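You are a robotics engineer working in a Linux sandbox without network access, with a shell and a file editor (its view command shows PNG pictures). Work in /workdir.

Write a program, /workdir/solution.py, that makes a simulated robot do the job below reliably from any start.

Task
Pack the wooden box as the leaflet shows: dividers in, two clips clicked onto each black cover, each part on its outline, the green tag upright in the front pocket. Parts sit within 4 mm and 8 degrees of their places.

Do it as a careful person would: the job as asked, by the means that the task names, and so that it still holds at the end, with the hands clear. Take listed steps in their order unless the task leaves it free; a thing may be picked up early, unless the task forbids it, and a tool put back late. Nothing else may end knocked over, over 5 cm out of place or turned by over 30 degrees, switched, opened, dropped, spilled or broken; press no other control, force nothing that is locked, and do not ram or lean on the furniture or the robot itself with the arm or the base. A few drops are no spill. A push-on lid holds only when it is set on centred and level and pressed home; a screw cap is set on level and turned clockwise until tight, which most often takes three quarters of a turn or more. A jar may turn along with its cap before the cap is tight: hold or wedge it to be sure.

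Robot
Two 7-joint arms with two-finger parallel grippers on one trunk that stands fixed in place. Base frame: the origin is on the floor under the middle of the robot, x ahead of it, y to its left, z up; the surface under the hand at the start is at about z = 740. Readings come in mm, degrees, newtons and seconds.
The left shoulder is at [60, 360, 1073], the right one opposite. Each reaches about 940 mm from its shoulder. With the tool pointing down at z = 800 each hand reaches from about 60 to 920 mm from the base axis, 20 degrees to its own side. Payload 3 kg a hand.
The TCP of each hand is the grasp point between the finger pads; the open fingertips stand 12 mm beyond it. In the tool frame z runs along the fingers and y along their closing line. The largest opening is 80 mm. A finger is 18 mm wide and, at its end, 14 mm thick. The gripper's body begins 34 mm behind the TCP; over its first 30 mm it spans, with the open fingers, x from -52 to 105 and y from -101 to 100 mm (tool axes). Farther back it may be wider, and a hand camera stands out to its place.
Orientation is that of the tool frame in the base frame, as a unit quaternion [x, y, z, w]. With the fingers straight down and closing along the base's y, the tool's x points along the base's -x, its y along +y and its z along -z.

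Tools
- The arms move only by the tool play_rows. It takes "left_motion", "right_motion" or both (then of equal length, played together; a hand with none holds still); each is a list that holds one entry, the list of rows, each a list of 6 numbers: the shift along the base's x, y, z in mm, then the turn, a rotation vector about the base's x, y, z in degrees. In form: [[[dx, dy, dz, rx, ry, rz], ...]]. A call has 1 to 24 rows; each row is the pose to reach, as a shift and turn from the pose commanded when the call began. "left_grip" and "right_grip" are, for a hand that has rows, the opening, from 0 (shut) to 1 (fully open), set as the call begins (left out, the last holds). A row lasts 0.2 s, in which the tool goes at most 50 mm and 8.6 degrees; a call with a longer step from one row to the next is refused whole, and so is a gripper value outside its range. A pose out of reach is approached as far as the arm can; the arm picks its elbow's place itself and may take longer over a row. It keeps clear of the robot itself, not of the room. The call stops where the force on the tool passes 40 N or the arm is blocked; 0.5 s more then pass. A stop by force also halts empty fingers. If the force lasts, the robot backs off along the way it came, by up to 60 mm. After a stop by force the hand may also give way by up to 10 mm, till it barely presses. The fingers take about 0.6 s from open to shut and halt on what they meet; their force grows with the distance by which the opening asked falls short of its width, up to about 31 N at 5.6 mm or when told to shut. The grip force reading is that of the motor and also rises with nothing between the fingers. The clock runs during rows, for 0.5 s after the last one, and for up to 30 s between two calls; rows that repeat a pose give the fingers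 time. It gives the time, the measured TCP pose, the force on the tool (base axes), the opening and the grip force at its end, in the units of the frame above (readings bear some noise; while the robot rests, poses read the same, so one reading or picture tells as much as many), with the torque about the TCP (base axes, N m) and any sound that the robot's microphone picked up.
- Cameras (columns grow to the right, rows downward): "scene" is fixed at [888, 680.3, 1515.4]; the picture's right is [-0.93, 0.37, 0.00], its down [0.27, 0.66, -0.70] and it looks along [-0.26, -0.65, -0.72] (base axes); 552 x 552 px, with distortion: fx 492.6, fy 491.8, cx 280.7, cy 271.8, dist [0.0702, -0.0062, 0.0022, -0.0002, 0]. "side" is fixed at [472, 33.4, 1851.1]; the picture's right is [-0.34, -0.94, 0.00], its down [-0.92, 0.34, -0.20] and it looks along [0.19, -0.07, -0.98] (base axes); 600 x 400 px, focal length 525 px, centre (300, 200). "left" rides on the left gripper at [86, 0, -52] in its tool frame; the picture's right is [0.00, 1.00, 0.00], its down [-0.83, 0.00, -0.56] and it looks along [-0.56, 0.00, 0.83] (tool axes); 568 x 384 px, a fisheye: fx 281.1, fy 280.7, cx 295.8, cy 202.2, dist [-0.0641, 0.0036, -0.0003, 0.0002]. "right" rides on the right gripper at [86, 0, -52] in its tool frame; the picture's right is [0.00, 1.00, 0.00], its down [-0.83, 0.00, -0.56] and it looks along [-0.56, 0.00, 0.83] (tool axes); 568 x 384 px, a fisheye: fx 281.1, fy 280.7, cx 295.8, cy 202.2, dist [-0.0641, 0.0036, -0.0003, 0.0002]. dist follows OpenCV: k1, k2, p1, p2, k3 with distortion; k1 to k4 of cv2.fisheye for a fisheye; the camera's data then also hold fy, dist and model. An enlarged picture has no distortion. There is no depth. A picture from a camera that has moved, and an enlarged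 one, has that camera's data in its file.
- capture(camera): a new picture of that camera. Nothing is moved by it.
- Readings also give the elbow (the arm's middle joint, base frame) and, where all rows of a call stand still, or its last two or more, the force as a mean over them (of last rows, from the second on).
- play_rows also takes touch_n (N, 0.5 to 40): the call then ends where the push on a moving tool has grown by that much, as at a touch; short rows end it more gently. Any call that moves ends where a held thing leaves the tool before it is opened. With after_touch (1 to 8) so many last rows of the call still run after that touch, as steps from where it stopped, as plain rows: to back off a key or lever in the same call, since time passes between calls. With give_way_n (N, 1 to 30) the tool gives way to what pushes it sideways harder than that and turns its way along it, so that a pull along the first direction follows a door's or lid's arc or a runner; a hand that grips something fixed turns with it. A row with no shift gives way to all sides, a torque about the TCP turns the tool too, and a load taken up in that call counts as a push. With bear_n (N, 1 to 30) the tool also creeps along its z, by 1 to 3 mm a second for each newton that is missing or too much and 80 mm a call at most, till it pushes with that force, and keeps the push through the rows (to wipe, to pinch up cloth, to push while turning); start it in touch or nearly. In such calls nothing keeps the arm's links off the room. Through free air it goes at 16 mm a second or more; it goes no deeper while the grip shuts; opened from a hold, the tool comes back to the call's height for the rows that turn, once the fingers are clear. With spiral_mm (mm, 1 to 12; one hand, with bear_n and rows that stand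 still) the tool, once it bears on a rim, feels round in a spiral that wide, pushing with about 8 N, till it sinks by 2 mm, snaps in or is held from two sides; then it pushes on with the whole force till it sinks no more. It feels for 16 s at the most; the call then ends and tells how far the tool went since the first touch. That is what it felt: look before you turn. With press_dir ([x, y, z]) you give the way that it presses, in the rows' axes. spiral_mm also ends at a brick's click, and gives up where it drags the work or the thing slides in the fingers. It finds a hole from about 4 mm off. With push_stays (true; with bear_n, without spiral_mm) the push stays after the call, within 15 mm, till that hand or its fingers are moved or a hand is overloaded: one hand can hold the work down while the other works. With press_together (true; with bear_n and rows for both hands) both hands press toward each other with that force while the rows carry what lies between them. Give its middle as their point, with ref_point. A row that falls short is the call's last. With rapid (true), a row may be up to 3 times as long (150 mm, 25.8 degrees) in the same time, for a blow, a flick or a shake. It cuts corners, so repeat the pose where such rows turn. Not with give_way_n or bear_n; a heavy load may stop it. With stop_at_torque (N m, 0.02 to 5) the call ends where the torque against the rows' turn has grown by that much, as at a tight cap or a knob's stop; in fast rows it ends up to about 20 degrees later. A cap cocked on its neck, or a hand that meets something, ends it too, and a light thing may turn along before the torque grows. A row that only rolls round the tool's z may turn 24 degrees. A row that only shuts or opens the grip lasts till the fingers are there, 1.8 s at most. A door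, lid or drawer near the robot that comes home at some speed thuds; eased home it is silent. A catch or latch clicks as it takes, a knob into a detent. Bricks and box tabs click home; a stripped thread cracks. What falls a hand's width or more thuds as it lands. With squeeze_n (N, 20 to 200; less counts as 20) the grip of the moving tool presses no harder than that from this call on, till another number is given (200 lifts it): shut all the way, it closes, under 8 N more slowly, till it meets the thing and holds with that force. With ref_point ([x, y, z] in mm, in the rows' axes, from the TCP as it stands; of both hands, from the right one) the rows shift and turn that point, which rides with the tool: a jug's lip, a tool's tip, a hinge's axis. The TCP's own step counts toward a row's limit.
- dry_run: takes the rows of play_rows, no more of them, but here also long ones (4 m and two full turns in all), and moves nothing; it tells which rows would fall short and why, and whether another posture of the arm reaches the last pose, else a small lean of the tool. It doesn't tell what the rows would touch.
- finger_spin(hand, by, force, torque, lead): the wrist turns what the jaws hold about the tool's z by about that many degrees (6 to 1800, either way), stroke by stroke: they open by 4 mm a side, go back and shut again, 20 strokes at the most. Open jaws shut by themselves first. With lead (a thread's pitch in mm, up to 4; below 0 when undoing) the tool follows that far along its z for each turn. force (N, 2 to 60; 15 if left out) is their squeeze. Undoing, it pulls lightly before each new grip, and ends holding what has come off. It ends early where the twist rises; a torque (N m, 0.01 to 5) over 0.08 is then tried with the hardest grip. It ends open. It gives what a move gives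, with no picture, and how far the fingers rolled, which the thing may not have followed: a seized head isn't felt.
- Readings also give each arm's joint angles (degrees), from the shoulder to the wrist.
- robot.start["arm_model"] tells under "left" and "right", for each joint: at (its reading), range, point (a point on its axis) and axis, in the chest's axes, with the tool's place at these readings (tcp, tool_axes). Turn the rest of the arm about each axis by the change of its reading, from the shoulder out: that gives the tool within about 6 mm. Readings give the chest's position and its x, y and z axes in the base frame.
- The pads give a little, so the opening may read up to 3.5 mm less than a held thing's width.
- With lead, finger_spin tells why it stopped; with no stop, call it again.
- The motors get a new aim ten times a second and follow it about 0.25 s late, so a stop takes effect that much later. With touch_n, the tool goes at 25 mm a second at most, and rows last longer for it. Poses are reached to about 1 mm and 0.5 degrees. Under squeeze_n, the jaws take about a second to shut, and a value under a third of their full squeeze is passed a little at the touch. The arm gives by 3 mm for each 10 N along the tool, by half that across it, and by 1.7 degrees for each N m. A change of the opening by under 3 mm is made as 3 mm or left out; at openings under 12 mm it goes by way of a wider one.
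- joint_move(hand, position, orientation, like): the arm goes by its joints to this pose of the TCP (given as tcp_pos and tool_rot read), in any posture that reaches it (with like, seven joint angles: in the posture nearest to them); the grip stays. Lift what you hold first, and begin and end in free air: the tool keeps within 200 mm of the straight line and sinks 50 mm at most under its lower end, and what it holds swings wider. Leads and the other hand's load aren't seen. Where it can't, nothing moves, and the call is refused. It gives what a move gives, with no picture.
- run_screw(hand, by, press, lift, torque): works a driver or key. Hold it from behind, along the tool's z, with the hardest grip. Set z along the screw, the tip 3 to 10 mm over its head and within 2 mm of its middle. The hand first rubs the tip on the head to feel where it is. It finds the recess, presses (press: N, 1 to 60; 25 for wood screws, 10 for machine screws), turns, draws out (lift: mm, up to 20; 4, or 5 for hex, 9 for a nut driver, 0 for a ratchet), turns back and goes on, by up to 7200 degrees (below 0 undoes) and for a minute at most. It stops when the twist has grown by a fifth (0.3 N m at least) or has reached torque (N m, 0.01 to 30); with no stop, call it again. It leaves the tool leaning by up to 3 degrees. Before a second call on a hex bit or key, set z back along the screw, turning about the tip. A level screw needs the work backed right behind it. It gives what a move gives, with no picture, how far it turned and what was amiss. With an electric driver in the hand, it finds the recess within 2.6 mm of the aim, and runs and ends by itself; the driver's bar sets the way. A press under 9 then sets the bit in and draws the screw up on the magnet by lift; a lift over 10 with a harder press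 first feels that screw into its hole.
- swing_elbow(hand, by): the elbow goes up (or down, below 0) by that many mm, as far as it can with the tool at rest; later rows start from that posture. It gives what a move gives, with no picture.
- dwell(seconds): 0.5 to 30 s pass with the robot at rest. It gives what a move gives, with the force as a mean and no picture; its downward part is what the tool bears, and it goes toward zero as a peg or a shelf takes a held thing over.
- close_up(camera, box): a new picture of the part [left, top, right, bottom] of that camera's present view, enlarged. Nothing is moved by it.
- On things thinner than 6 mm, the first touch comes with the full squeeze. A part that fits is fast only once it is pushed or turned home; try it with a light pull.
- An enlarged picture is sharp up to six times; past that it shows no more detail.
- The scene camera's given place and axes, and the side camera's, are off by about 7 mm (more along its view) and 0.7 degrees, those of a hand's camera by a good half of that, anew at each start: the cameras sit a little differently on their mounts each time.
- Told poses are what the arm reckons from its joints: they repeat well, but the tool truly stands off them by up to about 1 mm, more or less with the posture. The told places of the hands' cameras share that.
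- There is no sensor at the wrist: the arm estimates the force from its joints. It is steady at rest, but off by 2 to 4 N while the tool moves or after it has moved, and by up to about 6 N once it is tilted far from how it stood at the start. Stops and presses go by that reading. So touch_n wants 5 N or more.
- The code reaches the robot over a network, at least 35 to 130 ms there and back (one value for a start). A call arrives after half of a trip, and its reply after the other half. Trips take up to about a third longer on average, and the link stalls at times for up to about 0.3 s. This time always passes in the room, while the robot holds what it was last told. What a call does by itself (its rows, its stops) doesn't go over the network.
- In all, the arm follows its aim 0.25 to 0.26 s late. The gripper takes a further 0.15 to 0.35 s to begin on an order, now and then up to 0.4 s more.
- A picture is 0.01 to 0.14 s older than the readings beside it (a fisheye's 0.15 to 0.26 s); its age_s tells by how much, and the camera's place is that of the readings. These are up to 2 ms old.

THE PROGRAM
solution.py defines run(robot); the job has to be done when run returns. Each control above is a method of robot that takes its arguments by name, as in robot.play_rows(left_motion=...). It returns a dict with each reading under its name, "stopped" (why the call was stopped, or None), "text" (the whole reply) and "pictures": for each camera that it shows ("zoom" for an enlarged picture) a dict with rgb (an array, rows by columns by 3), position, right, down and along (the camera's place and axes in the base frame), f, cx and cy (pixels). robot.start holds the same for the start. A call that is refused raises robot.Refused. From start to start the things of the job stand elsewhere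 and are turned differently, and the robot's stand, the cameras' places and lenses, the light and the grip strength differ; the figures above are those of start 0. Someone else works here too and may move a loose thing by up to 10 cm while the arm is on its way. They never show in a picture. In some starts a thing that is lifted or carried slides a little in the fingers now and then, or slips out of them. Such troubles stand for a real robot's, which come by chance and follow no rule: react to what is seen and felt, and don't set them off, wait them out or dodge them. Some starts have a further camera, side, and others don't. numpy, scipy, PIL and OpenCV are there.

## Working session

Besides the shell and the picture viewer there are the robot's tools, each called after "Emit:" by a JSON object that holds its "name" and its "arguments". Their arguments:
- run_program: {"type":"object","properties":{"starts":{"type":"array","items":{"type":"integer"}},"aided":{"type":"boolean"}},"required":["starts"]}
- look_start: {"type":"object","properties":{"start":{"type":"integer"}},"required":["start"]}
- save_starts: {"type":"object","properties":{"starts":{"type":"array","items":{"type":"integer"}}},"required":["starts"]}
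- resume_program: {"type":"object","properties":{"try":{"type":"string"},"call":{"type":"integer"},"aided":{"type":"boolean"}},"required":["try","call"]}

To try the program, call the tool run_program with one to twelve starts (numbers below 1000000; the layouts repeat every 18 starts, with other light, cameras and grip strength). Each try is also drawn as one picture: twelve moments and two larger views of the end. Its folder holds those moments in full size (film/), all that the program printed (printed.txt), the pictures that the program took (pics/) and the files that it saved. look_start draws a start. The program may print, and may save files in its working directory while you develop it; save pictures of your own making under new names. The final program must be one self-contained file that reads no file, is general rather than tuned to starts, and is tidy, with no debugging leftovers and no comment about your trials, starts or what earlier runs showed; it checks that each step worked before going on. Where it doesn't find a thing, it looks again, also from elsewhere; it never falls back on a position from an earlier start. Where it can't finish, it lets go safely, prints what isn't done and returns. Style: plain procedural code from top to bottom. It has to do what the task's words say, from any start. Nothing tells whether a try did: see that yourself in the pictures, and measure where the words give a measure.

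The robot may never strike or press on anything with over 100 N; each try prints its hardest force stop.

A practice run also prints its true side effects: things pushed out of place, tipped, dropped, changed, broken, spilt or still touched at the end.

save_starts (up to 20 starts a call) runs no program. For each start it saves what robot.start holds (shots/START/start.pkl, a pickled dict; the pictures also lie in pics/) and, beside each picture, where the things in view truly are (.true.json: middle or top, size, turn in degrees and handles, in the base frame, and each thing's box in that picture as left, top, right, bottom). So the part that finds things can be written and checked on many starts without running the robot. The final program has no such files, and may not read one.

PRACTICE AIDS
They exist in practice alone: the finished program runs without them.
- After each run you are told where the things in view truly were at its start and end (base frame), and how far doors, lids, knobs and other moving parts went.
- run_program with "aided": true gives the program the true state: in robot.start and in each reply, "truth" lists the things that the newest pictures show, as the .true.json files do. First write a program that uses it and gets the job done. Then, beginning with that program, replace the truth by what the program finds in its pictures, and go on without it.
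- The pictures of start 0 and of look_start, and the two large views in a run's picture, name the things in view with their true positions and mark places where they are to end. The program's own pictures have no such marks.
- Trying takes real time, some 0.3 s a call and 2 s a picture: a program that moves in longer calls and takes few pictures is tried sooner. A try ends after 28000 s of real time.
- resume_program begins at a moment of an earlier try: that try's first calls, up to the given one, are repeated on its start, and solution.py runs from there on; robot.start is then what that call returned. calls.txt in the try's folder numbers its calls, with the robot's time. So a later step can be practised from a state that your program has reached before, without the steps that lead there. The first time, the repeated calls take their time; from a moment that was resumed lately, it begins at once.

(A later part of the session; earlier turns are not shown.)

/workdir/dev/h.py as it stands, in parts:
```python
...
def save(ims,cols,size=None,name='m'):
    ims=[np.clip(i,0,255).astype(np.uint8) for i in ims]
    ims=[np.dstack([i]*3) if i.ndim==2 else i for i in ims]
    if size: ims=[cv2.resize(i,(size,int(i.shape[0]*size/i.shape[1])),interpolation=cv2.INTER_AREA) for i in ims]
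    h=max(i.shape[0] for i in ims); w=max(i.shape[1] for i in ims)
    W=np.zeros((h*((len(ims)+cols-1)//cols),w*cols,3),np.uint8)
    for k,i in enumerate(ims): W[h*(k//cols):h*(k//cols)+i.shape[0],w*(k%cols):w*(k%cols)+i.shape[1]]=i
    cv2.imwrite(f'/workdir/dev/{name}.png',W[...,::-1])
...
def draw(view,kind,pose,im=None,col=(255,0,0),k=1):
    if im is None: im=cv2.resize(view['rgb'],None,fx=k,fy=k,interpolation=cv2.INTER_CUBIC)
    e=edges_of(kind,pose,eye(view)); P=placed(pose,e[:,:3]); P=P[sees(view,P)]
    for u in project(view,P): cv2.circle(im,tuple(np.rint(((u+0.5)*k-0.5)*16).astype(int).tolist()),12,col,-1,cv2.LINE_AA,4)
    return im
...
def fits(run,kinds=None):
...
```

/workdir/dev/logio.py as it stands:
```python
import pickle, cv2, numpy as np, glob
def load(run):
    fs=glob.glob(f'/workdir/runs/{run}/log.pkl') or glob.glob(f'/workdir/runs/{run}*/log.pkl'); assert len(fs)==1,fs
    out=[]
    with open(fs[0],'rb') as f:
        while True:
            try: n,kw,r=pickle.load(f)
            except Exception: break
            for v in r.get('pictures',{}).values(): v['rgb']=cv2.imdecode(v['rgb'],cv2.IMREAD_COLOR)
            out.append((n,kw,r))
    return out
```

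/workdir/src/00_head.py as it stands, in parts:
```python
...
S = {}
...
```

Emit:
{"name": "run_program", "arguments": {"starts": [126,127,128,129,130,131,132,133,134,135,136,137], "aided": true}}

```text
start 126: the program ran to its end; ended at 1229 s after 724 calls; force stops 0; side effects: none; picture: runs/016_start126/film.png
truly, at the start (base frame, mm): wooden set box middle [710.0, -9.0, 769.0], turned -93.0 degrees; long divider middle [695.0, 230.0, 769.0], turned 0.0 degrees; short divider middle [695.0, 320.0, 769.0], turned 0.0 degrees; short divider middle [695.0, 275.0, 769.0], turned 0.0 degrees; black trim cover middle [482.0, -122.0, 747.0], turned -90.0 degrees; grey pull cup middle [470.0, -296.0, 755.0], turned -59.0 degrees; silver switch bezel middle [612.0, -426.0, 748.0], turned -13.0 degrees; black trim cover middle [715.0, -237.0, 747.0], turned -71.0 degrees; grey pull cup middle [871.0, -305.0, 755.0], turned 40.0 degrees; silver switch bezel middle [737.0, -361.0, 748.0], turned 96.0 degrees; green lot tag middle [785.0, 405.0, 778.0], turned -90.0 degrees; white cover clip middle [473.0, 287.0, 752.0], turned -77.0 degrees; white cover clip middle [645.0, 444.0, 752.0], turned -63.0 degrees; white cover clip middle [665.0, 386.0, 752.0], turned -92.0 degrees; white cover clip middle [727.0, 401.0, 752.0], turned 171.0 degrees
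truly, at the end (base frame, mm): wooden set box middle [708.0, -10.0, 769.0], turned -93.0 degrees; long divider middle [713.0, -11.0, 773.0], turned -93.0 degrees; short divider middle [716.0, 37.0, 773.0], turned -3.0 degrees; short divider middle [710.0, -59.0, 773.0], turned -3.0 degrees; black trim cover middle [661.0, 89.0, 757.0], turned -93.0 degrees; grey pull cup middle [658.0, -8.0, 765.0], turned -93.0 degrees; silver switch bezel middle [763.0, -110.0, 758.0], turned 88.0 degrees; black trim cover middle [771.0, 84.0, 757.0], turned 87.0 degrees; grey pull cup middle [768.0, -14.0, 765.0], turned 87.0 degrees; silver switch bezel middle [654.0, -103.0, 758.0], turned 88.0 degrees; green lot tag middle [586.0, -89.0, 792.0], turned -93.0 degrees; white cover clip middle [637.0, 90.0, 771.0], turned -110.0 degrees; white cover clip middle [747.0, 85.0, 771.0], turned -169.0 degrees; white cover clip middle [685.0, 88.0, 771.0], turned -175.0 degrees; white cover clip middle [795.0, 82.0, 771.0], turned -48.0 degrees; blue stock tote middle [670.0, 600.0, 777.0], turned -90.0 degrees

start 127: the program ran to its end; ended at 840 s after 518 calls; force stops 0; side effects: none; picture: runs/016_start127/film.png
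truly, at the start (base frame, mm): wooden set box middle [612.0, 18.0, 769.0], turned -28.0 degrees; long divider middle [695.0, 230.0, 769.0], turned 0.0 degrees; short divider middle [695.0, 320.0, 769.0], turned 0.0 degrees; short divider middle [695.0, 275.0, 769.0], turned 0.0 degrees; black trim cover middle [586.0, -234.0, 747.0], turned -96.0 degrees; grey pull cup middle [615.0, -317.0, 755.0], turned -91.0 degrees; silver switch bezel middle [647.0, -422.0, 748.0], turned -175.0 degrees; black trim cover middle [754.0, -253.0, 747.0], turned -95.0 degrees; grey pull cup middle [488.0, -337.0, 755.0], turned 47.0 degrees; silver switch bezel middle [805.0, -327.0, 748.0], turned -92.0 degrees; green lot tag middle [785.0, 405.0, 778.0], turned -90.0 degrees; white cover clip middle [461.0, 294.0, 752.0], turned -88.0 degrees; white cover clip middle [536.0, 380.0, 752.0], turned -85.0 degrees; white cover clip middle [666.0, 391.0, 752.0], turned -49.0 degrees; white cover clip middle [706.0, 434.0, 752.0], turned -90.0 degrees
truly, at the end (base frame, mm): wooden set box middle [612.0, 18.0, 769.0], turned -28.0 degrees; long divider middle [614.0, 22.0, 773.0], turned -28.0 degrees; short divider middle [572.0, 44.0, 773.0], turned -118.0 degrees; short divider middle [657.0, -1.0, 773.0], turned -118.0 degrees; black trim cover middle [502.0, 19.0, 757.0], turned -29.0 degrees; grey pull cup middle [641.0, 70.0, 765.0], turned -28.0 degrees; silver switch bezel middle [725.0, 25.0, 758.0], turned -29.0 degrees; black trim cover middle [556.0, 116.0, 757.0], turned -28.0 degrees; grey pull cup middle [588.0, -27.0, 765.0], turned -28.0 degrees; silver switch bezel middle [672.0, -71.0, 758.0], turned -28.0 degrees; green lot tag middle [632.0, -126.0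, 792.0], turned -28.0 degrees; white cover clip middle [545.0, 94.0, 771.0], turned 119.0 degrees; white cover clip middle [491.0, -2.0, 771.0], turned 128.0 degrees; white cover clip middle [514.0, 40.0, 771.0], turned 150.0 degrees; white cover clip middle [567.0, 137.0, 771.0], turned 157.0 degrees; blue stock tote middle [670.0, 600.0, 777.0], turned -90.0 degrees

start 128: the program ran to its end; ended at 806 s after 486 calls; force stops 0; side effects: none; picture: runs/016_start128/film.png
truly, at the start (base frame, mm): wooden set box middle [657.0, 57.0, 769.0], turned 176.0 degrees; long divider middle [695.0, 230.0, 769.0], turned 0.0 degrees; short divider middle [695.0, 320.0, 769.0], turned 0.0 degrees; short divider middle [695.0, 275.0, 769.0], turned 0.0 degrees; black trim cover middle [572.0, -237.0, 747.0], turned -72.0 degrees; grey pull cup middle [606.0, -356.0, 755.0], turned -109.0 degrees; silver switch bezel middle [404.0, -42.0, 748.0], turned 8.0 degrees; black trim cover middle [713.0, -159.0, 747.0], turned -59.0 degrees; grey pull cup middle [648.0, -456.0, 755.0], turned 102.0 degrees; silver switch bezel middle [890.0, -404.0, 748.0], turned -147.0 degrees; green lot tag middle [785.0, 405.0, 778.0], turned -90.0 degrees; white cover clip middle [467.0, 342.0, 752.0], turned 176.0 degrees; white cover clip middle [561.0, 395.0, 752.0], turned -10.0 degrees; white cover clip middle [603.0, 416.0, 752.0], turned -77.0 degrees; white cover clip middle [671.0, 422.0, 752.0], turned -172.0 degrees; blue stock tote middle [670.0, 600.0, 777.0], turned -90.0 degrees
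truly, at the end (base frame, mm): wooden set box middle [657.0, 56.0, 769.0], turned 176.0 degrees; long divider middle [656.0, 51.0, 773.0], turned -4.0 degrees; short divider middle [704.0, 47.0, 773.0], turned -94.0 degrees; short divider middle [608.0, 55.0, 773.0], turned -94.0 degrees; black trim cover middle [756.0, 99.0, 757.0], turned -5.0 degrees; grey pull cup middle [606.0, -356.0, 755.0], turned -109.0 degrees; silver switch bezel middle [404.0, -42.0, 748.0], turned 8.0 degrees; black trim cover middle [747.0, -11.0, 757.0], turned -5.0 degrees; grey pull cup middle [648.0, -456.0, 755.0], turned 102.0 degrees; silver switch bezel middle [890.0, -404.0, 748.0], turned -147.0 degrees; green lot tag middle [785.0, 405.0, 778.0], turned -90.0 degrees; white cover clip middle [749.0, 13.0, 771.0], turned 46.0 degrees; white cover clip middle [758.0, 122.0, 771.0], turned -135.0 degrees; white cover clip middle [754.0, 75.0, 771.0], turned 111.0 degrees; white cover clip middle [658.0, 314.0, 754.0], turned 118.0 degrees; leaflet middle [989.0, 54.0, 873.0], turned -100.0 degrees
Not done: no way was found to bring a clip

start 129: the program ran to its end; ended at 1181 s after 689 calls; force stops 0; side effects: none; picture: runs/016_start129/film.png
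truly, at the start (base frame, mm): wooden set box middle [734.0, -43.0, 769.0], turned 87.0 degrees; long divider middle [745.0, 180.0, 769.0], turned 0.0 degrees; short divider middle [745.0, 270.0, 769.0], turned 0.0 degrees; short divider middle [745.0, 225.0, 769.0], turned 0.0 degrees; black trim cover middle [581.0, -285.0, 747.0], turned -60.0 degrees; grey pull cup middle [932.0, -338.0, 755.0], turned 0.0 degrees; silver switch bezel middle [557.0, -480.0, 748.0], turned 48.0 degrees; black trim cover middle [712.0, -265.0, 747.0], turned -89.0 degrees; grey pull cup middle [722.0, -358.0, 755.0], turned -103.0 degrees; silver switch bezel middle [791.0, -447.0, 748.0], turned -90.0 degrees; green lot tag middle [835.0, 355.0, 778.0], turned -90.0 degrees; white cover clip middle [700.0, 398.0, 752.0], turned -107.0 degrees; white cover clip middle [549.0, 363.0, 752.0], turned -78.0 degrees; white cover clip middle [659.0, 363.0, 752.0], turned -94.0 degrees; white cover clip middle [745.0, 334.0, 752.0], turned -108.0 degrees
truly, at the end (base frame, mm): wooden set box middle [734.0, -43.0, 769.0], turned 87.0 degrees; long divider middle [729.0, -43.0, 773.0], turned -93.0 degrees; short divider middle [727.0, -91.0, 773.0], turned -3.0 degrees; short divider middle [732.0, 5.0, 773.0], turned -3.0 degrees; black trim cover middle [777.0, -141.0, 757.0], turned -93.0 degrees; grey pull cup middle [675.0, -39.0, 765.0], turned -93.0 degrees; silver switch bezel middle [789.0, 50.0, 758.0], turned 87.0 degrees; black trim cover middle [669.0, -135.0, 757.0], turned -93.0 degrees; grey pull cup middle [785.0, -45.0, 765.0], turned -93.0 degrees; silver switch bezel middle [680.0, 54.0, 758.0], turned -93.0 degrees; green lot tag middle [855.0, 35.0, 792.0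], turned 87.0 degrees; white cover clip middle [645.0, -134.0, 771.0], turned 155.0 degrees; white cover clip middle [801.0, -142.0, 771.0], turned -118.0 degrees; white cover clip middle [753.0, -139.0, 771.0], turned -128.0 degrees; white cover clip middle [693.0, -137.0, 771.0], turned -111.0 degrees; blue stock tote middle [720.0, 550.0, 777.0], turned -90.0 degrees

start 130: the program ran to its end; ended at 895 s after 552 calls; force stops 0; side effects: none; picture: runs/016_start130/film.png
truly, at the start (base frame, mm): wooden set box middle [636.0, 103.0, 769.0], turned -13.0 degrees; long divider middle [695.0, 330.0, 769.0], turned 0.0 degrees; short divider middle [695.0, 420.0, 769.0], turned 0.0 degrees; short divider middle [695.0, 375.0, 769.0], turned 0.0 degrees; black trim cover middle [567.0, -125.0, 747.0], turned -83.0 degrees; grey pull cup middle [473.0, -277.0, 755.0], turned 63.0 degrees; silver switch bezel middle [640.0, -251.0, 748.0], turned 25.0 degrees; black trim cover middle [737.0, -115.0, 747.0], turned -80.0 degrees; grey pull cup middle [415.0, -124.0, 755.0], turned -38.0 degrees; silver switch bezel middle [865.0, -220.0, 748.0], turned 157.0 degrees; green lot tag middle [785.0, 505.0, 778.0], turned -90.0 degrees; white cover clip middle [532.0, 383.0, 752.0], turned 15.0 degrees; white cover clip middle [548.0, 432.0, 752.0], turned -79.0 degrees; white cover clip middle [625.0, 552.0, 752.0], turned 164.0 degrees; white cover clip middle [718.0, 508.0, 752.0], turned -25.0 degrees
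truly, at the end (base frame, mm): wooden set box middle [637.0, 103.0, 769.0], turned -13.0 degrees; long divider middle [638.0, 107.0, 773.0], turned -13.0 degrees; short divider middle [684.0, 96.0, 773.0], turned -103.0 degrees; short divider middle [591.0, 118.0, 773.0], turned -103.0 degrees; black trim cover middle [531.0, 76.0, 757.0], turned -13.0 degrees; grey pull cup middle [650.0, 161.0, 765.0], turned -13.0 degrees; silver switch bezel middle [719.0, 31.0, 758.0], turned 167.0 degrees; black trim cover middle [555.0, 183.0, 757.0], turned -13.0 degrees; grey pull cup middle [625.0, 54.0, 765.0], turned -13.0 degrees; silver switch bezel middle [745.0, 139.0, 758.0], turned -13.0 degrees; green lot tag middle [694.0, -32.0, 792.0], turned -13.0 degrees; white cover clip middle [525.0, 53.0, 771.0], turned -144.0 degrees; white cover clip middle [536.0, 99.0, 771.0], turned 137.0 degrees; white cover clip middle [560.0, 206.0, 771.0], turned -53.0 degrees; white cover clip middle [550.0, 159.0, 771.0], turned -158.0 degrees; blue stock tote middle [670.0, -500.0, 777.0], turned -90.0 degrees

start 131: the program ran to its end; ended at 849 s after 532 calls; force stops 0; side effects: none; picture: runs/016_start131/film.png
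truly, at the start (base frame, mm): wooden set box middle [669.0, 89.0, 769.0], turned -96.0 degrees; long divider middle [695.0, 330.0, 769.0], turned 0.0 degrees; short divider middle [695.0, 420.0, 769.0], turned 0.0 degrees; short divider middle [695.0, 375.0, 769.0], turned 0.0 degrees; black trim cover middle [556.0, -161.0, 747.0], turned -114.0 degrees; grey pull cup middle [504.0, -273.0, 755.0], turned 22.0 degrees; silver switch bezel middle [435.0, -133.0, 748.0], turned -62.0 degrees; black trim cover middle [797.0, -133.0, 747.0], turned 97.0 degrees; grey pull cup middle [795.0, -220.0, 755.0], turned -95.0 degrees; silver switch bezel middle [688.0, -358.0, 748.0], turned 124.0 degrees; green lot tag middle [785.0, 505.0, 778.0], turned -90.0 degrees; white cover clip middle [533.0, 503.0, 752.0], turned -90.0 degrees; white cover clip middle [515.0, 429.0, 752.0], turned -124.0 degrees; white cover clip middle [601.0, 503.0, 752.0], turned -82.0 degrees; white cover clip middle [620.0, 550.0, 752.0], turned 127.0 degrees
truly, at the end (base frame, mm): wooden set box middle [669.0, 88.0, 769.0], turned -96.0 degrees; long divider middle [673.0, 88.0, 773.0], turned -96.0 degrees; short divider middle [668.0, 40.0, 773.0], turned -6.0 degrees; short divider middle [679.0, 135.0, 773.0], turned -6.0 degrees; black trim cover middle [628.0, 189.0, 757.0], turned -97.0 degrees; grey pull cup middle [519.0, -256.0, 759.0], turned 23.0 degrees; silver switch bezel middle [435.0, -133.0, 748.0], turned -62.0 degrees; black trim cover middle [737.0, 178.0, 757.0], turned -95.0 degrees; grey pull cup middle [619.0, 94.0, 765.0], turned 84.0 degrees; silver switch bezel middle [688.0, -358.0, 748.0], turned 124.0 degrees; green lot tag middle [785.0, 505.0,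 778.0], turned -90.0 degrees; white cover clip middle [652.0, 186.0, 771.0], turned -160.0 degrees; white cover clip middle [604.0, 191.0, 771.0], turned -173.0 degrees; white cover clip middle [713.0, 180.0, 771.0], turned -148.0 degrees; white cover clip middle [761.0, 176.0, 771.0], turned 24.0 degrees; leaflet middle [992.0, 227.0, 873.0], turned -82.0 degrees
Not done: no way was found to bring a cup

start 132: the program ran to its end; ended at 1044 s after 624 calls; force stops 0; side effects: none; picture: runs/016_start132/film.png
truly, at the start (base frame, mm): wooden set box middle [730.0, 60.0, 769.0], turned -96.0 degrees; long divider middle [745.0, 280.0, 769.0], turned 0.0 degrees; short divider middle [745.0, 370.0, 769.0], turned 0.0 degrees; short divider middle [745.0, 325.0, 769.0], turned 0.0 degrees; black trim cover middle [654.0, -228.0, 747.0], turned -82.0 degrees; grey pull cup middle [496.0, 28.0, 755.0], turned -4.0 degrees; silver switch bezel middle [535.0, -245.0, 748.0], turned 133.0 degrees; black trim cover middle [824.0, -169.0, 747.0], turned -100.0 degrees; grey pull cup middle [768.0, -303.0, 755.0], turned -135.0 degrees; silver switch bezel middle [815.0, -403.0, 748.0], turned 104.0 degrees; green lot tag middle [835.0, 455.0, 778.0], turned -90.0 degrees; white cover clip middle [599.0, 344.0, 752.0], turned -3.0 degrees; white cover clip middle [526.0, 399.0, 752.0], turned -106.0 degrees; white cover clip middle [706.0, 487.0, 752.0], turned -108.0 degrees; white cover clip middle [754.0, 460.0, 752.0], turned -84.0 degrees; blue stock tote middle [720.0, -550.0, 777.0], turned -90.0 degrees
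truly, at the end (base frame, mm): wooden set box middle [730.0, 60.0, 769.0], turned -96.0 degrees; long divider middle [734.0, 60.0, 773.0], turned -96.0 degrees; short divider middle [740.0, 107.0, 773.0], turned -6.0 degrees; short divider middle [730.0, 12.0, 773.0], turned -6.0 degrees; black trim cover middle [690.0, 161.0, 757.0], turned 84.0 degrees; grey pull cup middle [680.0, 65.0, 765.0], turned 84.0 degrees; silver switch bezel middle [671.0, -31.0, 758.0], turned 84.0 degrees; black trim cover middle [799.0, 149.0, 757.0], turned 84.0 degrees; grey pull cup middle [789.0, 53.0, 765.0], turned -96.0 degrees; silver switch bezel middle [780.0, -40.0, 758.0], turned -96.0 degrees; green lot tag middle [603.0, -12.0, 792.0], turned -96.0 degrees; white cover clip middle [714.0, 158.0, 771.0], turned -159.0 degrees; white cover clip middle [667.0, 163.0, 771.0], turned 98.0 degrees; white cover clip middle [822.0, 147.0, 771.0], turned 151.0 degrees; white cover clip middle [775.0, 152.0, 771.0], turned -116.0 degrees; blue stock tote middle [720.0, -550.0, 777.0], turned -90.0 degrees

start 133: the program ran to its end; ended at 794 s after 479 calls; force stops 0; side effects: none; picture: runs/016_start133/film.png
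truly, at the start (base frame, mm): wooden set box middle [706.0, -24.0, 769.0], turned -94.0 degrees; long divider middle [695.0, 230.0, 769.0], turned 0.0 degrees; short divider middle [695.0, 320.0, 769.0], turned 0.0 degrees; short divider middle [695.0, 275.0, 769.0], turned 0.0 degrees; black trim cover middle [571.0, -250.0, 747.0], turned -89.0 degrees; grey pull cup middle [489.0, -86.0, 755.0], turned -173.0 degrees; silver switch bezel middle [552.0, -335.0, 748.0], turned -60.0 degrees; black trim cover middle [768.0, -235.0, 747.0], turned -88.0 degrees; grey pull cup middle [592.0, -440.0, 755.0], turned -70.0 degrees; silver switch bezel middle [689.0, -343.0, 748.0], turned -102.0 degrees; green lot tag middle [785.0, 405.0, 778.0], turned -90.0 degrees; white cover clip middle [437.0, 352.0, 752.0], turned -86.0 degrees; white cover clip middle [560.0, 426.0, 752.0], turned -176.0 degrees; white cover clip middle [550.0, 331.0, 752.0], turned -64.0 degrees; white cover clip middle [628.0, 427.0, 752.0], turned -84.0 degrees; blue stock tote middle [670.0, 600.0, 777.0], turned -90.0 degrees
truly, at the end (base frame, mm): wooden set box middle [705.0, -25.0, 769.0], turned -94.0 degrees; long divider middle [710.0, -25.0, 773.0], turned -94.0 degrees; short divider middle [714.0, 23.0, 773.0], turned -4.0 degrees; short divider middle [706.0, -73.0, 773.0], turned -4.0 degrees; black trim cover middle [659.0, 74.0, 757.0], turned -94.0 degrees; grey pull cup middle [489.0, -86.0, 755.0], turned -173.0 degrees; silver switch bezel middle [552.0, -335.0, 748.0], turned -60.0 degrees; black trim cover middle [770.0, 67.0, 757.0], turned -94.0 degrees; grey pull cup middle [592.0, -440.0, 755.0], turned -70.0 degrees; silver switch bezel middle [689.0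, -343.0, 748.0], turned -102.0 degrees; green lot tag middle [785.0, 405.0, 778.0], turned -90.0 degrees; white cover clip middle [746.0, 68.0, 771.0], turned -132.0 degrees; white cover clip middle [683.0, 72.0, 771.0], turned 120.0 degrees; white cover clip middle [635.0, 76.0, 771.0], turned -98.0 degrees; white cover clip middle [745.0, 195.0, 748.0], turned -85.0 degrees; blue stock tote middle [670.0, -600.0, 777.0], turned -90.0 degrees
Not done: no way was found to bring a clip

start 134: the program ran to its end; ended at 972 s after 593 calls; force stops 0; side effects: none; picture: runs/016_start134/film.png
truly, at the start (base frame, mm): wooden set box middle [640.0, -80.0, 769.0], turned -16.0 degrees; long divider middle [695.0, 130.0, 769.0], turned 0.0 degrees; short divider middle [695.0, 220.0, 769.0], turned 0.0 degrees; short divider middle [695.0, 175.0, 769.0], turned 0.0 degrees; black trim cover middle [604.0, -335.0, 747.0], turned -87.0 degrees; grey pull cup middle [436.0, -345.0, 755.0], turned 32.0 degrees; silver switch bezel middle [769.0, -572.0, 748.0], turned -97.0 degrees; black trim cover middle [810.0, -311.0, 747.0], turned -99.0 degrees; grey pull cup middle [534.0, -543.0, 755.0], turned 148.0 degrees; silver switch bezel middle [898.0, -493.0, 748.0], turned 65.0 degrees; green lot tag middle [785.0, 305.0, 778.0], turned -90.0 degrees; white cover clip middle [463.0, 253.0, 752.0], turned -104.0 degrees; white cover clip middle [555.0, 321.0, 752.0], turned -81.0 degrees; white cover clip middle [574.0, 268.0, 752.0], turned -15.0 degrees; white cover clip middle [851.0, 198.0, 752.0], turned -114.0 degrees
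truly, at the end (base frame, mm): wooden set box middle [644.0, -81.0, 769.0], turned -16.0 degrees; long divider middle [645.0, -77.0, 773.0], turned -16.0 degrees; short divider middle [598.0, -64.0, 773.0], turned -106.0 degrees; short divider middle [691.0, -91.0, 773.0], turned -106.0 degrees; black trim cover middle [535.0, -104.0, 757.0], turned -17.0 degrees; grey pull cup middle [660.0, -24.0, 765.0], turned -16.0 degrees; silver switch bezel middle [723.0, -157.0, 758.0], turned -16.0 degrees; black trim cover middle [567.0, 2.0, 757.0], turned -16.0 degrees; grey pull cup middle [629.0, -130.0, 765.0], turned 164.0 degrees; silver switch bezel middle [752.0, -52.0, 758.0], turned -17.0 degrees; green lot tag middle [693.0, -219.0, 792.0], turned -16.0 degrees; white cover clip middle [528.0, -127.0, 771.0], turned 125.0 degrees; white cover clip middle [542.0, -81.0, 771.0], turned 100.0 degrees; white cover clip middle [560.0, -21.0, 771.0], turned -158.0 degrees; white cover clip middle [574.0, 25.0, 771.0], turned -172.0 degrees; blue stock tote middle [670.0, 500.0, 777.0], turned -90.0 degrees

start 135: the program ran to its end; ended at 818 s after 513 calls; force stops 0; side effects: none; picture: runs/016_start135/film.png
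truly, at the start (base frame, mm): wooden set box middle [692.0, -99.0, 769.0], turned -95.0 degrees; long divider middle [695.0, 130.0, 769.0], turned 0.0 degrees; short divider middle [695.0, 220.0, 769.0], turned 0.0 degrees; short divider middle [695.0, 175.0, 769.0], turned 0.0 degrees; black trim cover middle [575.0, -357.0, 747.0], turned -92.0 degrees; grey pull cup middle [479.0, -182.0, 755.0], turned 47.0 degrees; silver switch bezel middle [475.0, -531.0, 748.0], turned -78.0 degrees; black trim cover middle [708.0, -348.0, 747.0], turned -71.0 degrees; grey pull cup middle [485.0, -292.0, 755.0], turned -179.0 degrees; silver switch bezel middle [842.0, -424.0, 748.0], turned -114.0 degrees; green lot tag middle [785.0, 305.0, 778.0], turned -90.0 degrees; white cover clip middle [554.0, 301.0, 752.0], turned -74.0 degrees; white cover clip middle [491.0, 252.0, 752.0], turned -55.0 degrees; white cover clip middle [661.0, 286.0, 752.0], turned -178.0 degrees; white cover clip middle [710.0, 281.0, 752.0], turned -94.0 degrees
truly, at the end (base frame, mm): wooden set box middle [692.0, -100.0, 769.0], turned -95.0 degrees; long divider middle [697.0, -100.0, 773.0], turned -95.0 degrees; short divider middle [700.0, -52.0, 773.0], turned -5.0 degrees; short divider middle [693.0, -148.0, 773.0], turned -5.0 degrees; black trim cover middle [648.0, 2.0, 757.0], turned -95.0 degrees; grey pull cup middle [752.0, -105.0, 765.0], turned -95.0 degrees; silver switch bezel middle [634.0, -189.0, 758.0], turned -94.0 degrees; black trim cover middle [757.0, -9.0, 757.0], turned -94.0 degrees; grey pull cup middle [643.0, -95.0, 765.0], turned 85.0 degrees; silver switch bezel middle [743.0, -199.0, 758.0], turned -95.0 degrees; green lot tag middle [567.0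, -174.0, 792.0], turned -96.0 degrees; white cover clip middle [672.0, 0.0, 771.0], turned -122.0 degrees; white cover clip middle [624.0, 4.0, 771.0], turned -90.0 degrees; white cover clip middle [733.0, -7.0, 771.0], turned -69.0 degrees; white cover clip middle [781.0, -11.0, 771.0], turned -123.0 degrees; blue stock tote middle [670.0, 500.0, 777.0], turned -90.0 degrees

start 136: the program ran to its end; ended at 970 s after 576 calls; force stops 0; side effects: none; picture: runs/016_start136/film.png
truly, at the start (base frame, mm): wooden set box middle [718.0, -38.0, 769.0], turned -89.0 degrees; long divider middle [695.0, 180.0, 769.0], turned 0.0 degrees; short divider middle [695.0, 270.0, 769.0], turned 0.0 degrees; short divider middle [695.0, 225.0, 769.0], turned 0.0 degrees; black trim cover middle [466.0, -237.0, 747.0], turned -122.0 degrees; grey pull cup middle [886.0, -344.0, 755.0], turned 131.0 degrees; silver switch bezel middle [506.0, -511.0, 748.0], turned -112.0 degrees; black trim cover middle [709.0, -327.0, 747.0], turned -102.0 degrees; grey pull cup middle [726.0, -410.0, 755.0], turned -92.0 degrees; silver switch bezel middle [455.0, -358.0, 748.0], turned 116.0 degrees; green lot tag middle [785.0, 355.0, 778.0], turned -90.0 degrees; white cover clip middle [588.0, 390.0, 752.0], turned -69.0 degrees; white cover clip middle [627.0, 335.0, 752.0], turned -117.0 degrees; white cover clip middle [550.0, 303.0, 752.0], turned 139.0 degrees; white cover clip middle [844.0, 244.0, 752.0], turned -64.0 degrees
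truly, at the end (base frame, mm): wooden set box middle [718.0, -38.0, 769.0], turned -89.0 degrees; long divider middle [723.0, -38.0, 773.0], turned -89.0 degrees; short divider middle [721.0, 10.0, 773.0], turned 1.0 degrees; short divider middle [723.0, -87.0, 773.0], turned 1.0 degrees; black trim cover middle [664.0, 57.0, 757.0], turned -90.0 degrees; grey pull cup middle [778.0, -37.0, 765.0], turned 91.0 degrees; silver switch bezel middle [780.0, -132.0, 758.0], turned -89.0 degrees; black trim cover middle [775.0, 59.0, 757.0], turned 91.0 degrees; grey pull cup middle [668.0, -39.0, 765.0], turned -90.0 degrees; silver switch bezel middle [669.0, -135.0, 758.0], turned 91.0 degrees; green lot tag middle [601.0, -125.0, 792.0], turned -89.0 degrees; white cover clip middle [751.0, 58.0, 771.0], turned -151.0 degrees; white cover clip middle [688.0, 57.0, 771.0], turned -16.0 degrees; white cover clip middle [640.0, 57.0, 771.0], turned 102.0 degrees; white cover clip middle [799.0, 59.0, 771.0], turned -81.0 degrees; blue stock tote middle [670.0, 550.0, 777.0], turned -90.0 degrees

start 137: the program ran to its end; ended at 907 s after 576 calls; force stops 0; side effects: none; picture: runs/016_start137/film.png
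truly, at the start (base frame, mm): wooden set box middle [577.0, -40.0, 769.0], turned -179.0 degrees; long divider middle [695.0, 130.0, 769.0], turned 0.0 degrees; short divider middle [695.0, 220.0, 769.0], turned 0.0 degrees; short divider middle [695.0, 175.0, 769.0], turned 0.0 degrees; black trim cover middle [618.0, -327.0, 747.0], turned -92.0 degrees; grey pull cup middle [587.0, -432.0, 755.0], turned 45.0 degrees; silver switch bezel middle [670.0, -214.0, 748.0], turned 87.0 degrees; black trim cover middle [778.0, -298.0, 747.0], turned -71.0 degrees; grey pull cup middle [825.0, -474.0, 755.0], turned 140.0 degrees; silver switch bezel middle [506.0, -317.0, 748.0], turned -2.0 degrees; green lot tag middle [785.0, 305.0, 778.0], turned -90.0 degrees; white cover clip middle [603.0, 346.0, 752.0], turned -69.0 degrees; white cover clip middle [520.0, 283.0, 752.0], turned -47.0 degrees; white cover clip middle [544.0, 241.0, 752.0], turned -104.0 degrees; white cover clip middle [728.0, 313.0, 752.0], turned -44.0 degrees
truly, at the end (base frame, mm): wooden set box middle [577.0, -40.0, 769.0], turned -178.0 degrees; long divider middle [577.0, -45.0, 773.0], turned 2.0 degrees; short divider middle [625.0, -43.0, 773.0], turned -88.0 degrees; short divider middle [528.0, -47.0, 773.0], turned -89.0 degrees; black trim cover middle [670.0, 13.0, 757.0], turned 1.0 degrees; grey pull cup middle [576.0, 11.0, 765.0], turned -178.0 degrees; silver switch bezel middle [482.0, -102.0, 758.0], turned 0.0 degrees; black trim cover middle [673.0, -98.0, 757.0], turned 1.0 degrees; grey pull cup middle [578.0, -100.0, 765.0], turned -179.0 degrees; silver switch bezel middle [481.0, 8.0, 758.0], turned 1.0 degrees; green lot tag middle [488.0, 75.0, 792.0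], turned -178.0 degrees; white cover clip middle [672.0, -74.0, 771.0], turned 111.0 degrees; white cover clip middle [669.0, 37.0, 771.0], turned -47.0 degrees; white cover clip middle [670.0, -11.0, 771.0], turned 131.0 degrees; white cover clip middle [674.0, -122.0, 771.0], turned -19.0 degrees; blue stock tote middle [670.0, 500.0, 777.0], turned -90.0 degrees
```

```bash
cd /workdir && cp solution.py old/sol_016.py && cp -r src old/src_016; ls runs/016_start128 | grep -v "^o0\|^state"; cat runs/016_start128/printed.txt; cat > dev/an.sh <<'E'
#!/bin/bash
# anomalies of a batch
for d in /workdir/runs/$1*; do echo "== $(basename $d) $(grep -c '== job' $d/notes.txt) jobs; $(tail -1 $d/printed.txt | cut -c1-100)"
awk '
/LOST|False$|FALLEN|RIGHT/ {print substr($0,1,110); next}
/ things / {n++; if(n>1) print $1,"things",gsub(/\(/,"("); next}
/ put / {if ($5>2.8||$5<-1.5) print; next}
/ take / {if ($5>=2.5) print; next}
/ felt / {if ($3>1.5||$3<-1.5) print; next}
/ pressed / {if ($0!~/snap/) print; next}
/ in hand / {s=$0; gsub(/[][]/,"",s); split(s,a," "); if (a[5]^2+a[7]^2>4 || a[11]<0.4) print; next}
/ CHECK / {s=$0; gsub(/[][]/,"",s); split(s,a," "); if (a[4]^2+a[5]^2>5) print; next}
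/ box / {s=$0; gsub(/[][]/,"",s); split(s,a," "); if (a[3]^2+a[4]^2>4||a[6]<0.55) print; next}
/ stop / {if ($0!~/changed by as much|left the tool/) print substr($0,1,200)}
' $d/notes.txt | head -${2:-14}; done
E
chmod +x dev/an.sh; dev/an.sh 016
```

```text
calls.txt
film
film.png
fits.pkl
lens.pkl
log.pkl
notes.txt
pics
printed.txt
solution.py
Not done: no way was found to bring a clip
== 016_start126 23 jobs; 
#88 put short left 11.00 0.40
#96 put short left 10.80 1.70
#135 LOST short [698.5 199.0 812.1]
#143 things 12
#162 put short left 21.60 0.00
#169 put short left 5.80 5.70
#191 put short left 4.50 3.40
#199 put short left 8.10 0.80
#223 put short left 15.50 1.70
#230 put short left 5.80 6.00
#245 LOST short [689.3 188.9 812.6]
#253 things 12
#409 LOST clip [665.3 386.0 806.6]
#417 things 8
== 016_start127 15 jobs; 
#160 in hand cover [-0.1 -0.0 -0.1 0.0 -0.1 -0.2] 0.32 0.64 2.20
#358 CHECK clip [-2.7 -0.3] -0.37
#362 CHECK cover [-3.1 0.6] -0.07
#435 box [-1.8 -0.8 0.1] 0.51 0.59
#473 in hand bezel [0.0 -0.4 0.1 -1.7 -0.0 0.8] 0.35 0.52 2.31
== 016_start128 11 jobs; Not done: no way was found to bring a clip
#114 put short left 22.60 -0.70
#121 put short left 4.80 2.70
#160 in hand cover [-2.4 0.6 1.1 -0.3 -1.6 0.6] 0.41 0.65 3.65
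#175 CHECK cover [-0.2 -3.7] 0.56
#342 LOST clip [687.1 275.9 821.6]
#351 things 6
#378 things 6
#406 things 6
#434 things 6
== 016_start129 22 jobs; 
#44 stop left None [726.7 -40.3 920.1] for [727.9 -40.9 920.0] [29.4, 70.2, 8.2, 27.2, -10.1, 90.2, -15.0]
#160 in hand cover [-1.8 -0.0 0.9 4.7 -1.1 0.1] 0.50 0.64 2.81
#175 CHECK cover [0.0 2.5] 0.66
#280 in hand clip [-0.5 -0.0 -0.2 -0.0 -0.0 -0.0] 0.39 0.39 0.51
#377 CHECK clip [0.5 3.1] 0.29
#427 CHECK clip [1.7 4.2] 0.28
#431 CHECK cover [1.0 4.1] -0.10
#490 in hand cup [1.0 -1.3 1.7 2.1 0.0 -1.2] 0.22 0.48 4.13
#495 put cup right 4.81 3.30
#540 things 3
#615 CHECK bezel [3.1 1.2] 0.07
== 016_start130 16 jobs; 
#137 in hand cover [-2.3 -0.0 1.2 -0.2 -1.4 -0.1] 0.45 0.60 3.26
#152 CHECK cover [-0.3 -2.7] -0.39
#189 in hand cover [-2.3 -0.7 1.6 3.4 -1.5 0.3] 0.39 0.58 3.68
#204 CHECK cover [0.1 -2.4] 0.11
#218 box [1.0 2.1 0.4] 0.84 0.24
#342 CHECK clip [-0.4 -2.6] 0.01
#388 CHECK clip [-2.2 -0.4] 0.62
#457 in hand bezel [-0.0 -0.2 0.1 -0.4 0.0 -0.2] 0.39 0.57 1.90
#472 CHECK bezel [1.5 -1.8] -0.10
== 016_start131 13 jobs; Not done: no way was found to bring a cup
#129 measure cover [2.3 -11.2 1.0] 0.11 1.00 False
#136 things 11
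#414 LOST cup [516.6 -230.6 811.8]
#422 things 4
#450 things 4
#478 things 4
#506 things 4
== 016_start132 20 jobs; 
#35 stop right None [716.7 56.5 920.0] for [718.5 57.4 920.0] [34.8, 69.4, -5.5, 28.6, 2.0, 89.4, -21.0]
#161 in hand cover [-0.2 -0.2 -0.2 6.7 -0.0 -0.1] 0.32 0.65 1.93
#183 in hand cover [-2.5 0.1 1.2 -0.0 -1.1 0.2] 0.44 0.63 3.39
#348 CHECK clip [-1.0 -2.6] -0.51
#357 LOST clip [706.1 487.1 797.5]
#365 things 6
#415 CHECK clip [-1.0 -3.0] -0.49
#419 CHECK cover [-1.3 -3.3] -0.69
#509 things 3
#545 LOST bezel [810.1 -343.4 813.5]
#553 things 2
#562 LOST bezel [800.7 -270.4 813.6]
#570 things 2
== 016_start133 12 jobs; Not done: no way was found to bring a clip
#85 put short left 4.50 3.70
#93 put short left 8.70 1.80
#329 LOST clip [734.1 151.6 821.6]
#337 things 7
#389 measure clip [1.9 0.3 0.0] 0.30 1.00 False
#396 things 5
#423 things 5
#451 things 5
#479 things 5
== 016_start134 18 jobs; 
#62 put long left 28.50 1.30
#69 put long left 4.90 4.40
#83 box [3.6 -1.2 0.1] 0.92 0.58
#162 in hand cover [-2.1 0.0 0.8 -0.2 -1.0 0.1] 0.43 0.63 2.71
#177 CHECK cover [-0.7 -2.3] 0.37
#216 box [-0.4 2.4 0.1] 0.83 0.24
#249 CHECK clip [-1.4 -3.7] 0.18
#261 in hand clip [-0.1 -0.4 3.3 -0.0 -0.0 0.0] 0.38 0.53 3.24
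#296 CHECK clip [-1.4 -2.5] 0.45
#300 CHECK cover [-1.7 -1.8] -0.60
#398 CHECK cover [-3.2 0.1] -6.81
#543 CHECK bezel [0.5 -2.3] -0.31
#580 in hand tag [-0.8 0.1 6.1 0.0 -0.0 0.1] 0.45 0.90 6.16
#591 box [-0.0 -0.4 -0.1] 0.51 0.87
== 016_start135 14 jobs; 
#44 stop left None [689.9 -96.3 919.9] for [691.8 -96.9 920.0] [34.2, 71.6, 9.7, 24.8, -11.8, 91.2, -18.5]
#160 in hand cover [-2.2 -1.0 1.2 4.4 -0.8 0.2] 0.55 0.71 3.02
#276 CHECK cover [-1.1 -2.0] 0.38
#498 box [-1.7 1.1 0.4] 0.63 0.69
== 016_start136 17 jobs; 
#143 things 11
#155 in hand cover [-2.0 -0.1 1.0 -0.0 -1.0 0.2] 0.48 0.65 2.74
#170 CHECK cover [-0.3 -2.7] 0.09
#225 in hand cover [-0.2 -0.3 -0.2 0.0 -0.1 0.0] 0.23 0.67 2.41
== 016_start137 17 jobs; 
#160 in hand cover [-2.5 -0.1 0.9 -0.0 -1.1 -0.1] 0.44 0.71 3.14
#175 CHECK cover [-0.1 4.0] -0.01
#348 CHECK clip [1.9 -1.5] -0.04
#398 CHECK clip [1.5 -2.5] -0.42
#402 CHECK cover [1.4 -2.6] -0.30
#426 CHECK cover [-2.7 0.2] 0.16
#524 CHECK bezel [-1.0 -2.3] -0.97
```

```bash
cd /workdir && cat > dev/t5.py <<'E'
exec(open('/workdir/dev/h.py').read())
ims=[]
for run,n in(('016_start137',160),('016_start136',225)):
    F=[d for d in fits(run,('cover',)) if d['n']==n]
    for d in F[:2]:
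        S.update(d['S']); im=cv2.resize((255*(d['view']['colour']/255)**0.5).astype(np.uint8),None,fx=1.4,fy=1.4,interpolation=cv2.INTER_CUBIC)
        ims.append(draw(d['view'],'cover',d['out'][0],im,k=1.4))
save(ims,2)
E
python dev/t5.py
```

```text
(no output)
```

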